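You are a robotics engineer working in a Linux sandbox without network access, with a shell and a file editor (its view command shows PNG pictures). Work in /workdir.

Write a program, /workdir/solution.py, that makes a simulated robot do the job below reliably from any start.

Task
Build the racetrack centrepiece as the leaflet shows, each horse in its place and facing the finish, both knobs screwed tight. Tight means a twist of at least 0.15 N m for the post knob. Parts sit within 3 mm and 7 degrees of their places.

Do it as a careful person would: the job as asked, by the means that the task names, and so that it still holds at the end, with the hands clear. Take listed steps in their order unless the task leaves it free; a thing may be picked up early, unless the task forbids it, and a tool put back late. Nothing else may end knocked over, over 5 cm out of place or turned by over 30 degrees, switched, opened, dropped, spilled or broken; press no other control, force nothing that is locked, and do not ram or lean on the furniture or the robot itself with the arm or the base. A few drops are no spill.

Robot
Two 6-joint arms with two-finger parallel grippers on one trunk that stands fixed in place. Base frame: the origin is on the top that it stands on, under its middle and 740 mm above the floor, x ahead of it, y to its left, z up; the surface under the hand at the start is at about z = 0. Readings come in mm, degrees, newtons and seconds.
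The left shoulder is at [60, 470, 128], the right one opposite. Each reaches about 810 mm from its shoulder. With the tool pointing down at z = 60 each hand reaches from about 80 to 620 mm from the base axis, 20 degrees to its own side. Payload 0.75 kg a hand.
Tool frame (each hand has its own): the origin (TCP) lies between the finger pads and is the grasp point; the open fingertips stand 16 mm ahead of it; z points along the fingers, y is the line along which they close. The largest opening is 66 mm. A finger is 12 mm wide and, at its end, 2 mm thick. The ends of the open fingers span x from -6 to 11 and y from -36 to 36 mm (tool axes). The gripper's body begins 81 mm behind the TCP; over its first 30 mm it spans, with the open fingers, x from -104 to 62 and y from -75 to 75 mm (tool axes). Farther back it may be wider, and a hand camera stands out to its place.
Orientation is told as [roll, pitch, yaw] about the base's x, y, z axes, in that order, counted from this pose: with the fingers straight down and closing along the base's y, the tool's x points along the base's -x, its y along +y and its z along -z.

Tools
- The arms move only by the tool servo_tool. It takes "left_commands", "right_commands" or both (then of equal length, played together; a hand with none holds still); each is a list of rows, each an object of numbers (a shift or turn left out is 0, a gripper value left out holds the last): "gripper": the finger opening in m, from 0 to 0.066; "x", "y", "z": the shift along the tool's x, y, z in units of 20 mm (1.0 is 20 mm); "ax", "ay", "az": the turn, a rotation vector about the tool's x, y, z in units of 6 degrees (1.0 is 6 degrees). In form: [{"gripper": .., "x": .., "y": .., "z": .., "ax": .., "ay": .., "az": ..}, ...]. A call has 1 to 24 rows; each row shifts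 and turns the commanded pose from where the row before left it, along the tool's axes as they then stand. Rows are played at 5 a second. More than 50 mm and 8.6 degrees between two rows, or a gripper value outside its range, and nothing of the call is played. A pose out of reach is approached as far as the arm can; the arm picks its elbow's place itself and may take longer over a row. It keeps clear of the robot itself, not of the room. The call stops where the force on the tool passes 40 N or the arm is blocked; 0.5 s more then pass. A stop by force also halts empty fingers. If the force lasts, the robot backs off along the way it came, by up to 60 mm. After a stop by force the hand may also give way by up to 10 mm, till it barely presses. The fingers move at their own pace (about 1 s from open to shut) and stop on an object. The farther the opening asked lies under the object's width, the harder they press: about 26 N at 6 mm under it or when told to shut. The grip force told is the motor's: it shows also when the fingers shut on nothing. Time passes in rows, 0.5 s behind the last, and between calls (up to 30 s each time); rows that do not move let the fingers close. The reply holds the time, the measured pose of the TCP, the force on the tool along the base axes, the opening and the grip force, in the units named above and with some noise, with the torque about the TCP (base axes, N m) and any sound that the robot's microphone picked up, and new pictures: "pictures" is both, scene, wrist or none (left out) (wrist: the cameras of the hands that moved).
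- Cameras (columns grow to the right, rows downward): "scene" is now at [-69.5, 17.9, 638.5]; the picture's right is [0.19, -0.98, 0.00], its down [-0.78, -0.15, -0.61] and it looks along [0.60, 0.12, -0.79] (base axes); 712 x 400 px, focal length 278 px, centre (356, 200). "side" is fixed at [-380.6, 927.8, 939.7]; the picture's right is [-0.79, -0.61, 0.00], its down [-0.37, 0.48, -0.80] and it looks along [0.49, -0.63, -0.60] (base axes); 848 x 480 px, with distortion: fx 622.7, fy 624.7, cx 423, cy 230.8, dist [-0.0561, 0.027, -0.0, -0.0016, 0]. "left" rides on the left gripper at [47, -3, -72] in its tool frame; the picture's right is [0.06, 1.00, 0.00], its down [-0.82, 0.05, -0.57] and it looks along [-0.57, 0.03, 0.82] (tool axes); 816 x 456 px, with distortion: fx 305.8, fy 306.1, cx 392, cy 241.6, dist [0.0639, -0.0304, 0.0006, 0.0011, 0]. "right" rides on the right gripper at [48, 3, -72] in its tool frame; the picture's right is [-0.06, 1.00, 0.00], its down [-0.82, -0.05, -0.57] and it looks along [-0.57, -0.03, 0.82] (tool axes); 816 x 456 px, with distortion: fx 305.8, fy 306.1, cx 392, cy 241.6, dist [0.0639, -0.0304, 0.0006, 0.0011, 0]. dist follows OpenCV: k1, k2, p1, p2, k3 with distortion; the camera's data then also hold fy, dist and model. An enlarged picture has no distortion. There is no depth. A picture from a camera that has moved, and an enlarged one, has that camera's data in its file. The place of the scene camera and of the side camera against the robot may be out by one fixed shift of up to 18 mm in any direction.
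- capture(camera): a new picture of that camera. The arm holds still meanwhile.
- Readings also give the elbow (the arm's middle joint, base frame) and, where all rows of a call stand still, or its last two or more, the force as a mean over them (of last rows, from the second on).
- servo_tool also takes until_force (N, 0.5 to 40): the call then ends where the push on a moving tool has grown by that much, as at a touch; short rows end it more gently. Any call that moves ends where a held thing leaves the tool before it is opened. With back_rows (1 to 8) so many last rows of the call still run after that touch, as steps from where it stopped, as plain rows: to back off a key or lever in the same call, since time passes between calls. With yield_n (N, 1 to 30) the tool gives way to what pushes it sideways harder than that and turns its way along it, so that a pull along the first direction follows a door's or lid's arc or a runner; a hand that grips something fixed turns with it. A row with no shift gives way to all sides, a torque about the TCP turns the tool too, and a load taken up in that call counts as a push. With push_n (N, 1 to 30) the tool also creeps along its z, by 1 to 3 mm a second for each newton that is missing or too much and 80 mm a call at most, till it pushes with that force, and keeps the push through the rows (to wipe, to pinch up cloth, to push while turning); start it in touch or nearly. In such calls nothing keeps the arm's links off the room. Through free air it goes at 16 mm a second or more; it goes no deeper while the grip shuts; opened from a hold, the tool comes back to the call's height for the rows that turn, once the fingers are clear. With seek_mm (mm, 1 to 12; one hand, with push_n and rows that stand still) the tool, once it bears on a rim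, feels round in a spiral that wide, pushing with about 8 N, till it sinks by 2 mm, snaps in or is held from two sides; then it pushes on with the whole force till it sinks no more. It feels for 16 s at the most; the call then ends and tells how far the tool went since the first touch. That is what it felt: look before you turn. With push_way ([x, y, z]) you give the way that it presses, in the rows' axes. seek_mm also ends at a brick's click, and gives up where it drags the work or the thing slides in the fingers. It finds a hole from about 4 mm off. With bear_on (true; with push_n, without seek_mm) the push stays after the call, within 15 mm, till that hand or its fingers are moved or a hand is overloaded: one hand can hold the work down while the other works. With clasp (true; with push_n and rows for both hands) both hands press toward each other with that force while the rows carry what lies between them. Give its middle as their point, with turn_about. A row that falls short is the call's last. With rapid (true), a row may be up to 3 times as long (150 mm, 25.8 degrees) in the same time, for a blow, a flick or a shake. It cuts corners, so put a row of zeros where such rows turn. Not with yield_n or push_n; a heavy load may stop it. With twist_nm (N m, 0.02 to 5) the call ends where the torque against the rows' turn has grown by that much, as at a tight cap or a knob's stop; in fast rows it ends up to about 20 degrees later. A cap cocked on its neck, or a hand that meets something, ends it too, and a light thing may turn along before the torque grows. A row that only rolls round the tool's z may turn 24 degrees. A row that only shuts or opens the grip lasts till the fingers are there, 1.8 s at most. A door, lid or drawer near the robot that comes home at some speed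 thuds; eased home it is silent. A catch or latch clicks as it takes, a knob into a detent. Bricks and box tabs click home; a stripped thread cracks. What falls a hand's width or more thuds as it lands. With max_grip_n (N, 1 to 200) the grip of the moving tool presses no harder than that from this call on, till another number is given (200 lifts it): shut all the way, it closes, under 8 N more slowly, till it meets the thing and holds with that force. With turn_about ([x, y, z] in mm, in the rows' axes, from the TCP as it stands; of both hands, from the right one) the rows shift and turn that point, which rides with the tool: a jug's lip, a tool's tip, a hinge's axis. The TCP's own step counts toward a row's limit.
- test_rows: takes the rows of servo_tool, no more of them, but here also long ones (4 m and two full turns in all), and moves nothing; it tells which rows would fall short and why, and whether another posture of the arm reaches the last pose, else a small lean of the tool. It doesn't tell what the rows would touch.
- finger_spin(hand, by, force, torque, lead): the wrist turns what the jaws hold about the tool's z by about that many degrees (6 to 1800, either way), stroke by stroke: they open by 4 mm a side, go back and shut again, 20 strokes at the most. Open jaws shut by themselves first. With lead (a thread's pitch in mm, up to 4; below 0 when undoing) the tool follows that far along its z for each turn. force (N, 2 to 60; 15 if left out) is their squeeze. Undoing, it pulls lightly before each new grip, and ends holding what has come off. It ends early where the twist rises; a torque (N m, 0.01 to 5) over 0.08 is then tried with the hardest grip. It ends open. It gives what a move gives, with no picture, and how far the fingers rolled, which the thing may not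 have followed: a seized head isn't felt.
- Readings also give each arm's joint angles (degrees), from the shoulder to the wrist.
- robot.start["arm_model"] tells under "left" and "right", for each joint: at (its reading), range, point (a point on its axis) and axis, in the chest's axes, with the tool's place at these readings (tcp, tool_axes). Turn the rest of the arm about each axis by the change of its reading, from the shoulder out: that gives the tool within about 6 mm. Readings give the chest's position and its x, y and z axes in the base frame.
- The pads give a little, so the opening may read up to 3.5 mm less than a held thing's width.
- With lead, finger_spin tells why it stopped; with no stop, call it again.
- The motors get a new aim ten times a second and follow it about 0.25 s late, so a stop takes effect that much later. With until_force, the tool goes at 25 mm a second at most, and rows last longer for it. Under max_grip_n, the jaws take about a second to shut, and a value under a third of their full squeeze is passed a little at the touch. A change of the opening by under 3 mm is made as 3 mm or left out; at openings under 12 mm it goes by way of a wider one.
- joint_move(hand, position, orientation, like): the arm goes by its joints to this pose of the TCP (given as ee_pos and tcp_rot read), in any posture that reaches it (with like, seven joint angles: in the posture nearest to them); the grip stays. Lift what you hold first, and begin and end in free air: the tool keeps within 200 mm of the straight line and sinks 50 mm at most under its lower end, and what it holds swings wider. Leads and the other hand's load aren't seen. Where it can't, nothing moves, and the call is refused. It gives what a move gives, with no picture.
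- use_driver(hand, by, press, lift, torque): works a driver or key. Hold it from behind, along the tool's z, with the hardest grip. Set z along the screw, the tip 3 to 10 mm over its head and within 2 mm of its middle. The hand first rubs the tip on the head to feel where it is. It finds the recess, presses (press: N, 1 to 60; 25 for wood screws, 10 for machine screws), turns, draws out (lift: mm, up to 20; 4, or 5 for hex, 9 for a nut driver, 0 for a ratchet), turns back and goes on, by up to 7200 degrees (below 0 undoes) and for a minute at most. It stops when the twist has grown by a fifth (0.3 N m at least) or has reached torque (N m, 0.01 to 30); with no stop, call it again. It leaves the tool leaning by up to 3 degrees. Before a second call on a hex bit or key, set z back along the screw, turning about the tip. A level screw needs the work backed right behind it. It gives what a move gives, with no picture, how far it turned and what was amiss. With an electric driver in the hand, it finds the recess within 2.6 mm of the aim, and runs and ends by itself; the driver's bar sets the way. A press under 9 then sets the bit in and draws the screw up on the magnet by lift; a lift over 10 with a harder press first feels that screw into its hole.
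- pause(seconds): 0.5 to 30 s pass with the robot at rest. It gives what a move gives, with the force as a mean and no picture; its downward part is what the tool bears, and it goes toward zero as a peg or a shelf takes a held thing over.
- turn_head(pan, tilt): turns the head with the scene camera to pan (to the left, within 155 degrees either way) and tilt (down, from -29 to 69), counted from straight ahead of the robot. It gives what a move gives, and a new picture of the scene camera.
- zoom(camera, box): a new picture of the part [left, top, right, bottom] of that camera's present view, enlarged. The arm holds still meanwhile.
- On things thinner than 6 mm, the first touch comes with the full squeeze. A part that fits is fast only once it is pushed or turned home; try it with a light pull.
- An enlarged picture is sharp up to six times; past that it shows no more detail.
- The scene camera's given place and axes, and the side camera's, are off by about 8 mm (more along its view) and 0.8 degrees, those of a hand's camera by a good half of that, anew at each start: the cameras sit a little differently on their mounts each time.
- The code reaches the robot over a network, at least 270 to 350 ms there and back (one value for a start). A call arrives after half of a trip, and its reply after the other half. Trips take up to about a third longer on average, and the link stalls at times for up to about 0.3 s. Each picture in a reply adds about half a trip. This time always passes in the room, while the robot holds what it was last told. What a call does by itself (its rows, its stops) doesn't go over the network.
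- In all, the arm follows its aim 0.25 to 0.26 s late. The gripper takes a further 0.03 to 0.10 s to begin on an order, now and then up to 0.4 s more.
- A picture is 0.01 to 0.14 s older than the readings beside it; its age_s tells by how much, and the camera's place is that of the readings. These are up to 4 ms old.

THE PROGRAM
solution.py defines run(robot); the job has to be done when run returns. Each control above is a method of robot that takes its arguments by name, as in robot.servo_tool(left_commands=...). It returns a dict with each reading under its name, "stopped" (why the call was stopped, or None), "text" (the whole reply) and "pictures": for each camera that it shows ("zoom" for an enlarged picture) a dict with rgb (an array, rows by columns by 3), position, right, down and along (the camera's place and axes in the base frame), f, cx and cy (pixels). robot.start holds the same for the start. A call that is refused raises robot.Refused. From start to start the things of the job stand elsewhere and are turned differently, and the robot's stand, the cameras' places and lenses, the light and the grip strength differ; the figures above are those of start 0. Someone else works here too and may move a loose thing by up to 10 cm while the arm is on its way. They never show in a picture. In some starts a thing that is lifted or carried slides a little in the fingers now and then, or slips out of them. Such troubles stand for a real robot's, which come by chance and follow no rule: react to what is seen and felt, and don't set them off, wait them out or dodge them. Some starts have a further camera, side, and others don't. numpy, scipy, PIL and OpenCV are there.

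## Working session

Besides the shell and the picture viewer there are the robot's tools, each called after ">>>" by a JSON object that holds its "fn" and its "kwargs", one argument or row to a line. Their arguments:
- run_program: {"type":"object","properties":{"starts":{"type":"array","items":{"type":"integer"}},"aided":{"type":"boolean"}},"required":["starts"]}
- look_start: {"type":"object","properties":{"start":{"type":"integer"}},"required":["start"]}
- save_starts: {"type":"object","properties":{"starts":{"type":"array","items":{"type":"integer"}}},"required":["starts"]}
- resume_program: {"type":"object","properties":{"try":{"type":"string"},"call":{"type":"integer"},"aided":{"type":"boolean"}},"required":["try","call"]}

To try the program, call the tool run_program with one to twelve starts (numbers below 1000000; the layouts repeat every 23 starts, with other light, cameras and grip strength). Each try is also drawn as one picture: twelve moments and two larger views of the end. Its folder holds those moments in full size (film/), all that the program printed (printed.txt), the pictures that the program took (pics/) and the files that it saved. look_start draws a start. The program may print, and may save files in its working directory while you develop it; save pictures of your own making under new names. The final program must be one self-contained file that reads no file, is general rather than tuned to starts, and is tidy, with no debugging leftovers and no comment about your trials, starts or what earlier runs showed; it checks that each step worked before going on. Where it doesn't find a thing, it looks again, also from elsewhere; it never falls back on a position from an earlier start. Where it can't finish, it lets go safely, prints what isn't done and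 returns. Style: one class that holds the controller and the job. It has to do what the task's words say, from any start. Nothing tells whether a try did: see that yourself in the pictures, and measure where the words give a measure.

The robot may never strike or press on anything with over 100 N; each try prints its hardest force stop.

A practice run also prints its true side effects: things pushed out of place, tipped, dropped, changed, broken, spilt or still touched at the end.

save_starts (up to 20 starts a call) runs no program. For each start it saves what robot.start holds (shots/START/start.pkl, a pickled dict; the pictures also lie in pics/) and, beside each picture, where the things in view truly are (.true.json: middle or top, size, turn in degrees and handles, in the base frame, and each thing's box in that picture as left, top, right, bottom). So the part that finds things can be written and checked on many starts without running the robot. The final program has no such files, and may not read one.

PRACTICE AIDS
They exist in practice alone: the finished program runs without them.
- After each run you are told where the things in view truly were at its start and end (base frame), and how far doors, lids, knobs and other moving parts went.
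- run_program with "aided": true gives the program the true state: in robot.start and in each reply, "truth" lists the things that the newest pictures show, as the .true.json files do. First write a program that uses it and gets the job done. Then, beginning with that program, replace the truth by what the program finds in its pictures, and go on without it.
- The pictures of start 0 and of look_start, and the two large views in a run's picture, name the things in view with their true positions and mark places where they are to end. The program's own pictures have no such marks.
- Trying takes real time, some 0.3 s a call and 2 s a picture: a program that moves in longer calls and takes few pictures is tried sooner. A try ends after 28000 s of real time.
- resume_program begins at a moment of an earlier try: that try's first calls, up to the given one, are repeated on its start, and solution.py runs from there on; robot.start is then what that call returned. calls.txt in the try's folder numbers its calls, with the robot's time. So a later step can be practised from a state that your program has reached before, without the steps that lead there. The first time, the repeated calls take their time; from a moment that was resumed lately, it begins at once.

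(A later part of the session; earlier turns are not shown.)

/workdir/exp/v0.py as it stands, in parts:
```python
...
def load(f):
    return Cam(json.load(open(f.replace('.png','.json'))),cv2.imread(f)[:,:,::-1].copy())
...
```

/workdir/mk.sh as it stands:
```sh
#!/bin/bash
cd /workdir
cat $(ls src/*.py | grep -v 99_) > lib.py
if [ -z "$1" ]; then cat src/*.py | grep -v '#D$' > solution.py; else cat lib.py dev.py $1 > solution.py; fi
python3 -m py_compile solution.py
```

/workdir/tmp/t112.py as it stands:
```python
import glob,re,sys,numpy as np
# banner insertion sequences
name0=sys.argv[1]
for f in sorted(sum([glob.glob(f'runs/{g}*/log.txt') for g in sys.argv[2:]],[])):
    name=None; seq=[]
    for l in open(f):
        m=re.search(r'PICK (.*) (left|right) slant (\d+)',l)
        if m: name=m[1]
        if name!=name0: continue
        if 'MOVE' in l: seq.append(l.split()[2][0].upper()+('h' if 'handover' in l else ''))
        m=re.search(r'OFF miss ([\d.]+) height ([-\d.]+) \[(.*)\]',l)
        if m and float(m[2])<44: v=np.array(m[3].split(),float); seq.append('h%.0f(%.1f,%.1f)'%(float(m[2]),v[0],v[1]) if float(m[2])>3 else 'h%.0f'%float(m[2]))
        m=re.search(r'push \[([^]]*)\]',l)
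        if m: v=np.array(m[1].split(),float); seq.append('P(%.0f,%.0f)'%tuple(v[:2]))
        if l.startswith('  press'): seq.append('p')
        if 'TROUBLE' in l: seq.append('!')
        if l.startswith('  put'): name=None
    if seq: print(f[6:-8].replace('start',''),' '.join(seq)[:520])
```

View /workdir/tmp/a.png

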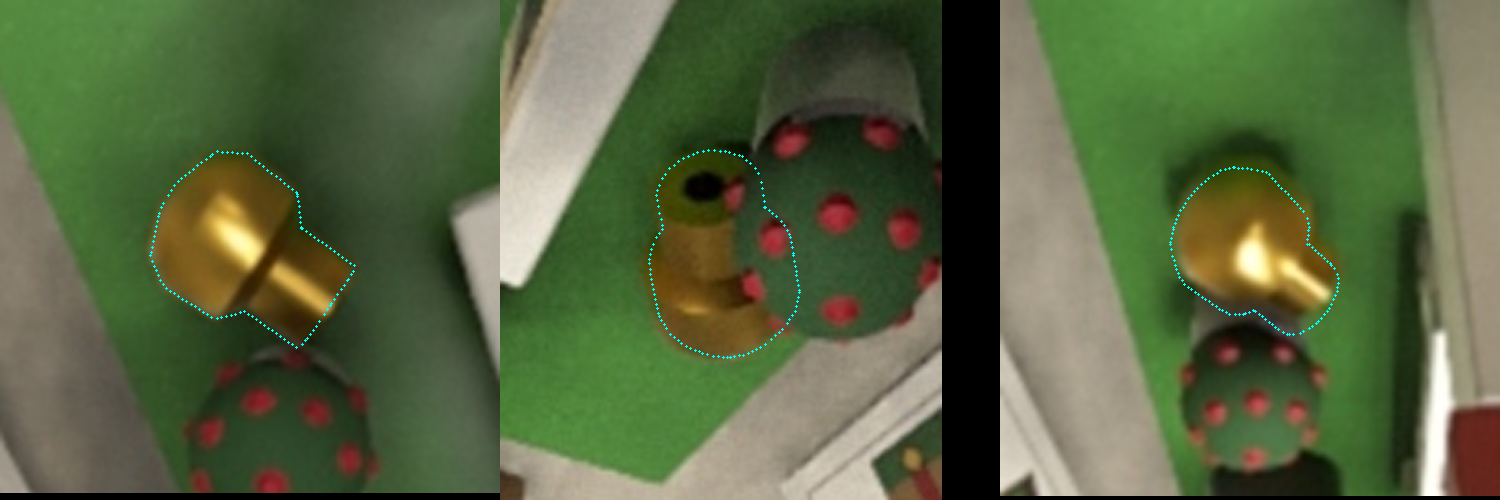

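```bash
cd /workdir && cat > tmp/t144.py <<'E'
import pickle,sys,numpy as np
np.set_printoptions(precision=2,suppress=True,linewidth=220)
rows=sum((pickle.load(open(f,'rb')) for f in sys.argv[1:]),[])
for r in sorted([r for r in rows if r['held']],key=lambda r:r['wrist'][1].min())[:12]:
    print(r['run'],r['n'],'%.2f'%r['wrist'][0],r['wrist'][1],r['wrist'][2][:3],'| wrist',r[1][0][1][:3],'%.2f'%r[1][0][0],'scene',r[0][1][1][:2],'other',r[0][2][1][:2])
print()
for r in sorted(rows,key=lambda r:-np.linalg.norm(r[1][0][1][:2]))[:6]:
    print(r['run'],r['n'],r['held'],'%.2f'%r['wrist'][0],r['wrist'][1],r['wrist'][2][:3],'| wrist',r[1][0][1][:3],'%.2f'%r[1][0][0],'scene',r[0][1][1][:2],'other',r[0][2][1][:2])
print()
for r in sorted([r for r in rows if r['held'] and r['wrist'][2][2]<12],key=lambda r:-np.linalg.norm(r['wrist'][2][:2]))[:10]:
    print(r['run'],r['n'],r['held'],'%.2f'%r['wrist'][0],r['wrist'][1],r['wrist'][2][:3])
E
python3 tmp/t144.py tmp/k38.pkl tmp/k37.pkl; python3 tmp/t112.py banner 038; python3 tmp/t112.py knob 038;  python3 tmp/t112.py post 038
```

```text
035_start1030 935 0.87 [0.85 0.   0.89] [ 0.19 -0.33 20.16] | wrist [-0.27  0.   -0.21] 0.80 scene [-0.15  0.09] other [-0.63 -0.4 ]
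035_start1030 942 0.89 [0.89 0.   0.88] [ 0.09 -0.64  5.7 ] | wrist [-0.6   0.13 -0.26] 0.83 scene [0.29 0.26] other [-0.59 -0.3 ]
035_start1026 614 0.79 [0.79 0.23 0.9 ] [1.65 0.1  5.55] | wrist [-1.89  1.8  -0.32] 0.86 scene [-0.76  0.  ] other [-0.45 -1.62]
037_start1046 1119 0.72 [0.73 0.31 0.88] [0.2  0.33 5.98] | wrist [-0.68  1.02 -0.46] 0.83 scene [-0.82 -0.35] other [0.89 1.34]
038_start2012 659 0.76 [0.74 0.37 0.91] [ 0.79 -0.12  5.76] | wrist [-1.26  2.12 -0.33] 0.72 scene [-1.43 -0.51] other [2.45 2.18]
038_start1046 790 0.78 [0.82 0.38 0.92] [-0.46 -0.73 12.47] | wrist [-1.35  0.73 -0.41] 0.75 scene [-1.55  2.87] other [0.99 0.24]
035_start1030 649 0.69 [0.67 0.42 0.79] [ 2.86  1.11 21.3 ] | wrist [-1.26  1.27 -0.51] 0.85 scene [-0.9   0.65] other [-0.31 -0.46]
038_start2002 658 0.80 [0.75 0.46 0.89] [0.56 0.64 5.36] | wrist [-1.17  1.01 -0.27] 0.86 scene [-0.77  1.62] other [-2.41 -0.98]
038_start2004 535 0.70 [0.5  0.62 0.96] [-0.5  -0.13  5.71] | wrist [-0.75 -0.14 -0.01] 0.80 scene [-0.45  1.55] other [0.84 4.09]
038_start2012 654 0.82 [0.79 0.52 0.96] [-0.39  0.58 19.75] | wrist [-1.43  0.54 -0.13] 0.78 scene [-0.4   0.96] other [2.13 1.42]
035_start1015 653 0.66 [0.55 0.78 0.73] [-0.11  0.15  4.93] | wrist [-0.08  0.76 -0.08] 0.84 scene [-0.9  -0.19] other [1.97 4.17]
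037_start1038 704 0.61 [0.59 0.69 0.59] [ 0.17 -0.05  4.78] | wrist [-0.29  0.55 -0.23] 0.80 scene [-0.47  0.12] other [2.07 3.77]

036_start1029 859 False 0.89 [0.89 0.88 0.9 ] [0.58 0.29 5.29] | wrist [-2.96  2.32 -0.22] 0.70 scene [-2.05  2.59] other [-3.89 -0.43]
035_start1015 885 False 0.77 [0.81 0.57 0.87] [-1.61  0.84 -0.31] | wrist [-3.23 -1.49 -0.56] 0.87 scene [0.85 0.94] other [2.4  3.18]
038_start2009 1039 True 0.87 [0.87 0.94 0.84] [-2.15  1.03 21.27] | wrist [-0.22 -3.51 -0.24] 0.80 scene [1.74 0.6 ] other [-0.06  1.05]
036_start1029 852 True 0.87 [0.86 0.93 0.83] [0.27 0.68 5.79] | wrist [-3.    1.84 -0.12] 0.82 scene [-1.48  2.53] other [-3.91 -0.24]
038_start2004 762 False 0.79 [0.83 0.64 0.85] [-1.34 -0.23 -0.05] | wrist [-2.99 -1.84 -0.48] 0.85 scene [1.21 1.06] other [2.3 3.3]
035_start1030 657 True 0.78 [0.73 0.67 0.86] [ 0.58 -0.04  5.4 ] | wrist [-1.57  2.96 -0.38] 0.87 scene [-2.22 -0.09] other [-0.66 -0.87]

035_start1034 826 True 0.86 [0.79 0.92 0.92] [-6.66  2.69  8.62]
038_start2003 761 True 0.80 [0.83 0.7  0.85] [-6.23  0.14  8.09]
036_start1020 763 True 0.83 [0.76 0.83 0.89] [-6.2   0.65  9.02]
038_start2003 898 True 0.85 [0.85 0.78 0.88] [-5.85 -0.29  8.68]
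038_start2003 650 True 0.82 [0.76 0.79 0.89] [-5.56  0.42  8.42]
038_start2003 820 True 0.82 [0.8  0.79 0.86] [-4.89  0.62  8.78]
035_start1019 653 True 0.80 [0.83 0.63 0.87] [-2.62 -0.3   8.81]
035_start1016 656 True 0.82 [0.83 0.69 0.91] [1.06 1.86 8.38]
037_start1041 631 True 0.85 [0.8  0.86 0.88] [1.85 0.45 5.74]
035_start1022 652 True 0.83 [0.83 0.71 0.92] [1.8  0.46 5.62]
38_1046 R h28(-1.0,0.7) h27(-0.3,0.3) h27(-0.7,0.7) h27(-0.3,0.4) h27(-0.5,0.1) h27(-0.3,-1.4) h27(-1.0,0.8) h27(-0.6,1.0) h27(1.1,0.8) h22(-0.9,1.0) P(-0,0) h1
38_2001 R h30(0.0,0.8) h21(0.7,1.1) P(1,2) h-0
38_2002 R h28(0.8,0.9) h21(0.6,-0.2) P(1,1) h-0
38_2003 R h32(-0.3,-0.0) h21(-0.0,-0.7) P(0,0) h-0
38_2004 R L h31(0.2,-0.3) h20(1.1,0.7) P(-0,1) h1
38_2005 R h29(0.4,0.1) h21(0.1,-0.0) P(0,0) h0
38_2006 R h28(0.8,-1.5) h27(-0.7,0.1) h22(-1.3,0.3) P(-1,-0) h1
38_2007 R h29(0.8,0.8) h21(0.7,0.7) P(-0,0) h0
38_2008 R h30(-0.4,0.7) h21(0.6,0.5) P(0,1) h0
38_2009 R h31(-0.4,-0.1) h22(-0.1,0.5) P(0,1) h0
38_2010 R h29(0.3,-0.7) h20(0.2,-0.8) P(-1,0) h-0
38_2012 R h36(-0.8,-0.6) h33(-0.9,0.9) h27(-0.7,0.2) h27(-0.4,1.0) h27(0.1,1.7) h23(-0.2,2.4) P(-1,1) h1
38_1046 Lh ! R L h13(1.3,-0.5) h6(0.3,0.8) Lh R L h21(-1.5,1.4) h6(-0.1,-0.1)
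38_2001 Lh R R h21(0.0,-1.5) h6(-0.7,-0.3) Lh R R h20(0.1,-0.7) h6(0.2,-0.8)
38_2002 Lh R R h24(-0.7,1.1) h6(0.2,0.5) Lh R R h21(-0.6,-0.4) h6(1.2,-0.8)
38_2003 Lh R R h20(7.0,0.6) h7(1.1,0.5) Rh ! R R h20(-1.2,6.7) h7(-0.1,-0.7) R h19(1.1,6.4) h7(-0.4,2.7) L R h19(5.8,-4.7) h7(0.7,-0.6) R h21(1.2,0.8) h6(1.1,-1.0)
38_2004 Lh R L h21(-1.0,-0.8) h6(0.3,-0.3) Lh R L h20(-1.2,-1.1) h6(0.1,-1.0)
38_2005 Lh R R h21(1.9,0.8) h6(0.0,0.1) Lh R R h19(1.5,2.5) h6(-0.6,0.2)
38_2006 Lh R R h22(-0.2,0.2) h6(0.6,0.1) Lh R R h19(-1.4,-0.1) h6(-0.2,-0.7)
38_2007 Lh R R h21(2.4,0.3) h6(0.9,0.3) Lh R R h21(-0.1,-0.0) h6(-0.3,-1.4)
38_2008 Lh R R h20(0.6,1.7) h6(0.3,-0.2) Lh R R h20(-1.4,1.8) h6(-0.5,-0.0)
38_2009 Lh R R h19(0.2,0.3) h6(-0.3,0.3) Lh R R h21(1.3,-0.8) h6(1.2,0.7)
38_2010 Lh R R h19(1.6,0.9) h6(0.4,0.3) ! Lh R R h21(-0.1,-1.0) h6(-0.2,0.2)
38_2012 Lh R L h20(-0.2,0.6) h6(0.2,-0.4) Lh R L h21(-1.1,1.6) h6(-0.2,-0.1)
38_1046 L h24(1.5,-1.1) h5(0.3,-0.4) P(0,-0) h0 L h21(0.9,-2.5) h5(-0.0,0.1) P(0,-1) h1
38_2001 L h22(4.2,-1.4) h10(-0.5,-0.1) h10(-0.8,-0.4) h10(-0.5,-0.1) h8(0.1,0.0) P(0,-1) h-0 L h24(-2.4,-1.1) h6(0.5,0.1) P(-0,-1) h0
38_2002 L h20(1.6,-2.6) h10(0.5,-0.2) h12(-2.2,0.0) h10(-0.3,0.7) h6(0.1,-0.3) P(0,-0) h0 L h20(0.9,-4.3) h7(0.3,0.1) P(0,-1) h0
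38_2003 L h19(-1.9,-2.5) h5(0.2,0.0) P(0,0) h0 L h22(2.0,-3.8) h10(-0.6,1.0) h8(-0.2,0.6) P(-0,-1) h0
38_2004 L h23(0.1,-1.7) h8(-0.1,0.2) P(1,-0) h1 L h25(-0.5,-1.4) h5(0.0,0.2) P(0,0) h0
38_2005 L h24(0.7,-0.6) h5(-0.1,0.4) P(0,-1) h0 L h22(-1.9,-0.7) h5(-1.6,-0.4) P(0,-0) h0
38_2006 L h22(-3.2,1.6) h11(0.6,0.5) h10(0.1,0.1) h11(0.6,0.4) h11(2.0,1.2) h6(-0.3,-0.3) P(-0,-2) h1 R h23(0.5,1.1) h5(0.3,0.3) P(0,-0) h0 L h22(-1.8,0.7) h6(-0.5,-0.1) P(0,-0) h0
38_2007 L h27(0.8,-0.6) h6(0.3,-0.6) P(-0,-0) h-0 R h22(-1.1,-0.8) h6(0.5,0.4) P(-0,0) h1 L h24(-0.7,-1.3) h5(-0.2,-0.4) P(0,-0) h-4
38_2008 L h23(2.4,-2.3) h1 L h25(-2.0,-1.7) h6(0.2,-0.5) P(-0,-0) h-0
38_2009 L h23(2.1,-1.3) h10(-0.3,0.2) h10(-0.3,0.0) h7(0.0,-0.1) P(1,-1) h-0 L h25(-1.8,-0.8) h11(-0.7,0.8) h5(-0.1,-0.0) P(0,-1) h-8
38_2010 L h23(-1.9,-1.7) h4(-0.2,-0.4) P(0,-1) h0 L h22(0.5,-2.6) h8(0.3,0.1) P(-0,1) h0
38_2012 L h24(-0.5,-1.4) h6(-0.1,-0.3) P(0,-0) h0 L h23(0.2,-0.3) h6(0.1,-0.3) P(-0,-0) h0
```

```bash
cd /workdir && cat tmp/t130.py; python3 tmp/t130.py 038_start1046; python3 tmp/t130.py 038_start2012; awk '/PICK banner/{f=1} /PICK knob/{f=0} f' runs/038_start1046/log.txt | grep -E "OFF|dip|held|put" | cut -c1-150
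```

```text
import glob,re,sys,numpy as np
rows=[]
for f in sorted(sum([glob.glob(f'runs/{g}*/log.txt') for g in sys.argv[1:]],[])):
    name=None; prevh=None; d=None
    for l in open(f):
        m=re.search(r'PICK (.*) (left|right) slant (\d+)',l)
        if m: name=m[1]; prevh=None
        if name!='banner': continue
        if 'MOVE' in l: prevh=None; d=None
        m=re.search(r'  dip \[([^]]*)\]',l)
        if m: d=np.array(m[1].split(),float)
        m=re.search(r'\[(\d+)\] OFF miss ([\d.]+) height ([-\d.]+) \[(.*)\]',l)
        if m:
            v=np.array(m[4].split(),float)
            if d is not None and prevh is not None and prevh<34:
                e=np.radians(v[4])*85; w=np.radians(v[5])*85
                rows.append((f[5:-8],int(m[1]),v[0],v[1]-w,v[1]+w,v[2]+e,v[2]-e,v[3],d[0],d[1]))
            prevh=float(m[3]); d=None
        if l.startswith('  put'): name=None
for r in sorted(rows,key=lambda r:(r[0],r[3]+r[4])): print('%s %4d x %5.1f  y %5.1f %5.1f  h %5.1f %5.1f roll %4.1f  dip %5.1f %5.1f'%r, '*'*(int(r[5]<25)+int(r[6]<25)))
038_start1046  678 x  -0.3  y  -1.1  -1.6  h  26.8  26.3 roll  0.4  dip  -0.4  -1.1 
038_start1046  672 x  -0.5  y   0.5  -0.4  h  26.9  26.6 roll  0.5  dip  -1.1  -0.1 
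038_start1046  653 x  -0.3  y   0.4   0.3  h  26.8  26.5 roll  0.9  dip  -0.5   0.3 
038_start1046  667 x  -0.3  y   0.7   0.2  h  26.8  26.9 roll  0.6  dip  -0.0   0.3 
038_start1046  661 x  -0.7  y   0.8   0.6  h  26.9  26.8 roll  0.5  dip  -0.4   0.7 
038_start1046  683 x  -1.0  y   0.7   0.9  h  26.7  26.8 roll  0.8  dip  -0.5   0.8 
038_start1046  698 x   1.1  y   0.8   0.8  h  26.9  26.9 roll  0.6  dip  -0.1  -0.2 
038_start1046  691 x  -0.6  y   0.9   1.0  h  23.5  26.9 roll  0.9  dip   2.0   0.7 *
038_start1046  703 x  -0.9  y   0.8   1.2  h  22.0  21.3 roll -0.4  dip  -1.3   1.3 **
038_start2012  576 x  -0.7  y   0.2   0.2  h  26.7  26.7 roll  0.4  dip  -0.7   0.2 
038_start2012  581 x  -0.4  y   0.9   1.1  h  26.5  27.0 roll  0.6  dip   0.2   1.1 
038_start2012  586 x   0.1  y   1.3   2.0  h  22.2  27.0 roll  0.6  dip  -0.5   1.8 *
038_start2012  594 x  -0.2  y   2.3   2.4  h  15.2  22.6 roll -0.1  dip  -0.4   0.5 **
  held 0.92 [(119, 0.91)] [ 0.65 -0.18 -1.11 -0.21 -0.09  0.05]
  held 0.91 [(118, 0.86), (232, 0.93)] [ 1.39 -0.13 -1.34  1.23 -0.31  0.78]
  [641] OFF miss 1.15 height 46.76 [ 0.77  0.24 46.02  1.29  0.49 -0.4 ]
  dip [-0.67  0.11 27.82] [4.0, 13.7, 0.9]
  held 0.93 [(121, 0.88), (231, 0.95)] [-0.3  -0.28  0.35  0.9  -0.    0.57]
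  [647] OFF miss 1.31 height 27.50 [-1.    0.74 27.21  0.76  0.2  -0.08]
  dip [-0.46  0.3  26.49] [4.3, 12.4, 4.6]
  held 0.92 [(120, 0.89), (231, 0.94)] [ 0.17 -0.08  0.11  0.3  -0.09  0.2 ]
  [653] OFF miss 0.52 height 26.77 [-0.33  0.34 26.63  0.95  0.1  -0.04]
  dip [-0.37  0.73 26.73] [3.7, 10.5, 3.2]
  held 0.93 [(121, 0.89), (231, 0.96)] [-0.23 -0.03 -0.29  0.14  0.    0.1 ]
  [661] OFF miss 1.08 height 26.85 [-0.68  0.74 26.81  0.53  0.03 -0.07]
  dip [-0.04  0.33 26.89] [3.1, 9.1, 2.0]
  held 0.95 [(121, 0.89), (231, 0.97)] [-0.06 -0.01 -0.02  0.03 -0.13  0.02]
  [667] OFF miss 0.75 height 26.91 [-0.32  0.43 26.85  0.55 -0.04 -0.16]
  dip [-1.12 -0.15 26.75] [2.5, 8.9, 2.0]
  held 0.93 [(120, 0.88), (230, 0.96)] [ 0.31 -0.04  0.2   0.14 -0.13  0.09]
  [672] OFF miss 0.72 height 26.87 [-0.52  0.07 26.74  0.46  0.09 -0.29]
  dip [-0.38 -1.05 26.61] [4.5, 12.2, 5.2]
  held 0.95 [(119, 0.9), (230, 0.97)] [ 0.14 -0.    0.21 -0.03 -0.18 -0.03]
  [678] OFF miss 1.61 height 26.84 [-0.34 -1.35 26.58  0.42  0.17 -0.16]
  dip [-0.53  0.78 26.57] [4.1, 12.6, 4.8]
  held 0.92 [(121, 0.87), (230, 0.95)] [-0.33  0.01 -0.52  0.   -0.13  0.08]
  [683] OFF miss 1.35 height 26.80 [-0.99  0.79 26.77  0.78 -0.02  0.09]
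  dip [ 2.04  0.69 26.72] [1.9, 7.2, 13.0]
  held 0.91 [(118, 0.88), (231, 0.93)] [-2.84 -0.16 -0.05  0.19  0.34  0.18]
  [691] OFF miss 1.17 height 26.95 [-0.6   0.96 25.24  0.86 -1.15  0.03]
  dip [-0.12 -0.25 28.26] [2.0, 8.2, 3.3]
  held 0.91 [(120, 0.86), (227, 0.95)] [ 2.96  0.11 -0.08  0.06 -2.44 -0.09]
  [698] OFF miss 1.36 height 26.94 [ 1.08  0.79 26.9   0.57 -0.03 -0.01]
  dip [-1.31  1.27 21.72] [2.4, 10.7, 1.1]
  held 0.90 [(121, 0.85), (226, 0.94)] [ 0.38  0.07  0.26 -0.26 -0.15 -0.18]
  [703] OFF miss 1.51 height 22.04 [-0.94  0.99 21.65 -0.42  0.26  0.13]
  held 0.92 [(120, 0.86), (217, 0.95)] [-0.42 -0.09  0.02  0.21  0.01  0.15]
  [707] OFF miss 1.19 height 0.86 [-0.8   0.58  0.74  0.55  0.08 -0.2 ]
  put 0.94 [(194, 0.88), (250, 0.97)] [-0.72 -0.1   0.21  1.82  0.05 -0.14]
```

```bash
cd /workdir && mkdir -p tmp/src_039 && cp src/*.py tmp/src_039/ && ./mk.sh && wc solution.py && grep -n -E "print\(|#D|open\(|pickle|traceback|ncall|\.scores|\.info|progress\(" solution.py; python3 -m pyflakes solution.py 2>&1 | head; awk 'length>140' solution.py | wc -l; sed -n 1,72p solution.py; tail -8 solution.py; grep -n "#" solution.py | grep -v -- "-----" | cut -c1-190; python3 - <<'E'
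import ast,re
s=open('/workdir/solution.py').read(); t=ast.parse(s)
names=[n.name for n in ast.walk(t) if isinstance(n,(ast.FunctionDef,ast.ClassDef))]+[x.id for n in t.body if isinstance(n,ast.Assign) for tg in n.targets for x in ast.walk(tg) if isinstance(x,ast.Name)]
print('unused',[n for n in set(names) if len(re.findall(r'\b'+n+r'\b',s))<2])
E
```

```text
  2455  16566 138812 solution.py
2432:            print("Could not begin:", trouble)
2444:                print("While clearing the hands:", trouble)
2451:            print(f"Not done: the {name} at {place[:2]} on the board")
python3.13: No module named pyflakes
1
"""Builds the racetrack centrepiece with two soft arms."""
from functools import cache
from itertools import product
from types import SimpleNamespace as Record

import cv2
import numpy as np
from numpy.linalg import inv, norm
from scipy.optimize import least_squares
from scipy.spatial import ConvexHull
from scipy.spatial.transform import Rotation

HANDS = ("left", "right")
CAMERAS = ("scene", *HANDS)
OTHER = {"left": "right", "right": "left"}
TOOL_DOWN = np.diag([-1.0, 1.0, -1.0])
TOOL_ON_WRIST = np.array([[0.0, 0.0, 1.0], [0.0, 1.0, 0.0], [-1.0, 0.0, 0.0]])
JOINTS = [0, 1, 3, 4, 5, 6]
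STIFFNESS = np.array([3.0, 3.0, 6.3, 1.3, 2.4, 1.0])  # N m a degree
WIDEST = 66.0
FINGERTIPS = 16.0
APPROACH = 55.0
HOVER = 12.0
SHOVE = 45.0
STATION_COST = 4.0
HANDOVER_COST = 4.5
ASKEW_COST = 9.0
MOST_MOVES, MOST_MISHAPS = 160, 30
HANDOVER_SLACK = 10.0
# A knob's thread: how high over its seat it begins, and its pitch.
THREAD = 6.6
PITCH = 1.0
# How high over its seat the banner meets the studs' plain shanks, which are thicker than their threads.
SHANK = 26.0
KNOB_OPENING = 37.0
KNOB_APPROACH = 28.0
# Twists that the wrist reads, its own friction included: a knob meets its seat, is tight, is well tight.
SEATING, TIGHT, WELL_TIGHT = 0.1, 0.2, 0.255
# Clearances: fingers to floors and to things, palm and links to floors and to things, the arm to itself.
LEAST_ROOM = np.array([1.5, 1.5, 8.0, 8.0, 3.0])
AMPLE_ROOM = np.array([0.0, 2.5, 8.0, 14.0, 3.0])
GOOD_ROOM = np.array([4.5, 7.0, 25.0, 25.0, 14.0])

# Ways in which a part may have shifted between the fingers: along the tool's x and z, and about its y.
SLIPS = np.array([(x, 0, z, 0, swing, 0) for swing in (0, -12, 12) for x, z in ((0, 0), (-7, 0), (7, 0), (0, -7), (0, 7))])

# Board frame: origin on the top face midway between the two post sockets,
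# x along the track towards the finish, y towards the infield.
BOARD_HEIGHT = 20.0
TRAY_HEIGHT = 18.0
PEG = 11.0
BOARD_X = (-310.0, 50.0)
BOARD_Y = (-108.0, 150.0)
TRACK_Y = 72.0
WORK_X = (-730.0, 570.0)
WORK_Y = (-410.0, 390.0)
HOLES = np.array([
    (-230, 126), (-150, 126), (-70, 126), (-283, 85), (-193, 85), (-148, 85), (-58, 85),
    (-177, 53), (-143, 53), (-272, 18), (-238, 18), (-82, -17), (-48, -17), (-202, -52),
    (-168, -52), (-283, -85), (-193, -85), (-148, -85), (-58, -85), (0, 85), (0, -85)], float)
HOLES = np.c_[HOLES, np.zeros(len(HOLES))]
TABLE_COLOUR = np.array([1.055, 1.0, 0.89])
# Where the thick upright strokes of the word FINISH stand along the banner.
STEMS = np.array([-40.5, -24.3, 5.5, 29.7, 40.5])


class Trouble(Exception):
    """A step did not work out; lost names a part whose pose can no longer be trusted, weight counts as mishaps."""

    def __init__(self, message, lost=None, weight=1):
        super().__init__(message)
        self.lost, self.weight = lost, weight
            self.build()
            self.withdraw()
        for name, place, _ in self.unfinished():
            print(f"Not done: the {name} at {place[:2]} on the board")


def run(robot):
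    Builder(robot).work()
19:STIFFNESS = np.array([3.0, 3.0, 6.3, 1.3, 2.4, 1.0])  # N m a degree
30:# A knob's thread: how high over its seat it begins, and its pitch.
33:# How high over its seat the banner meets the studs' plain shanks, which are thicker than their threads.
37:# Twists that the wrist reads, its own friction included: a knob meets its seat, is tight, is well tight.
39:# Clearances: fingers to floors and to things, palm and links to floors and to things, the arm to itself.
44:# Ways in which a part may have shifted between the fingers: along the tool's x and z, and about its y.
47:# Board frame: origin on the top face midway between the two post sockets,
48:# x along the track towards the finish, y towards the infield.
63:# Where the thick upright strokes of the word FINISH stand along the banner.
446:# The leaflet's steps: each part with its place in the board's frame.
453:# Where the kit packs its white parts, in their tray's frame.
466:# Kept clear, counted from the board: the wall behind it and the bench space of the kit beside it.
482:# Hue (middle, spread), saturation (least, most) and value (least, most).
1455:        if kind.paint == "leaves":  # A bush on its head shows only a rim of them.
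2037:        if len(views) > 1 and best.supports[1:].max() < 0.52 < best.supports[0]:  # The distant views do not make the part out.
2145:            if snug and pushes and astray and not high:  # The fingers have slid, and a pull would lift the board.
2417:            except ValueError:  # A picture gave a fit nothing to work on.
unused ['run']
```

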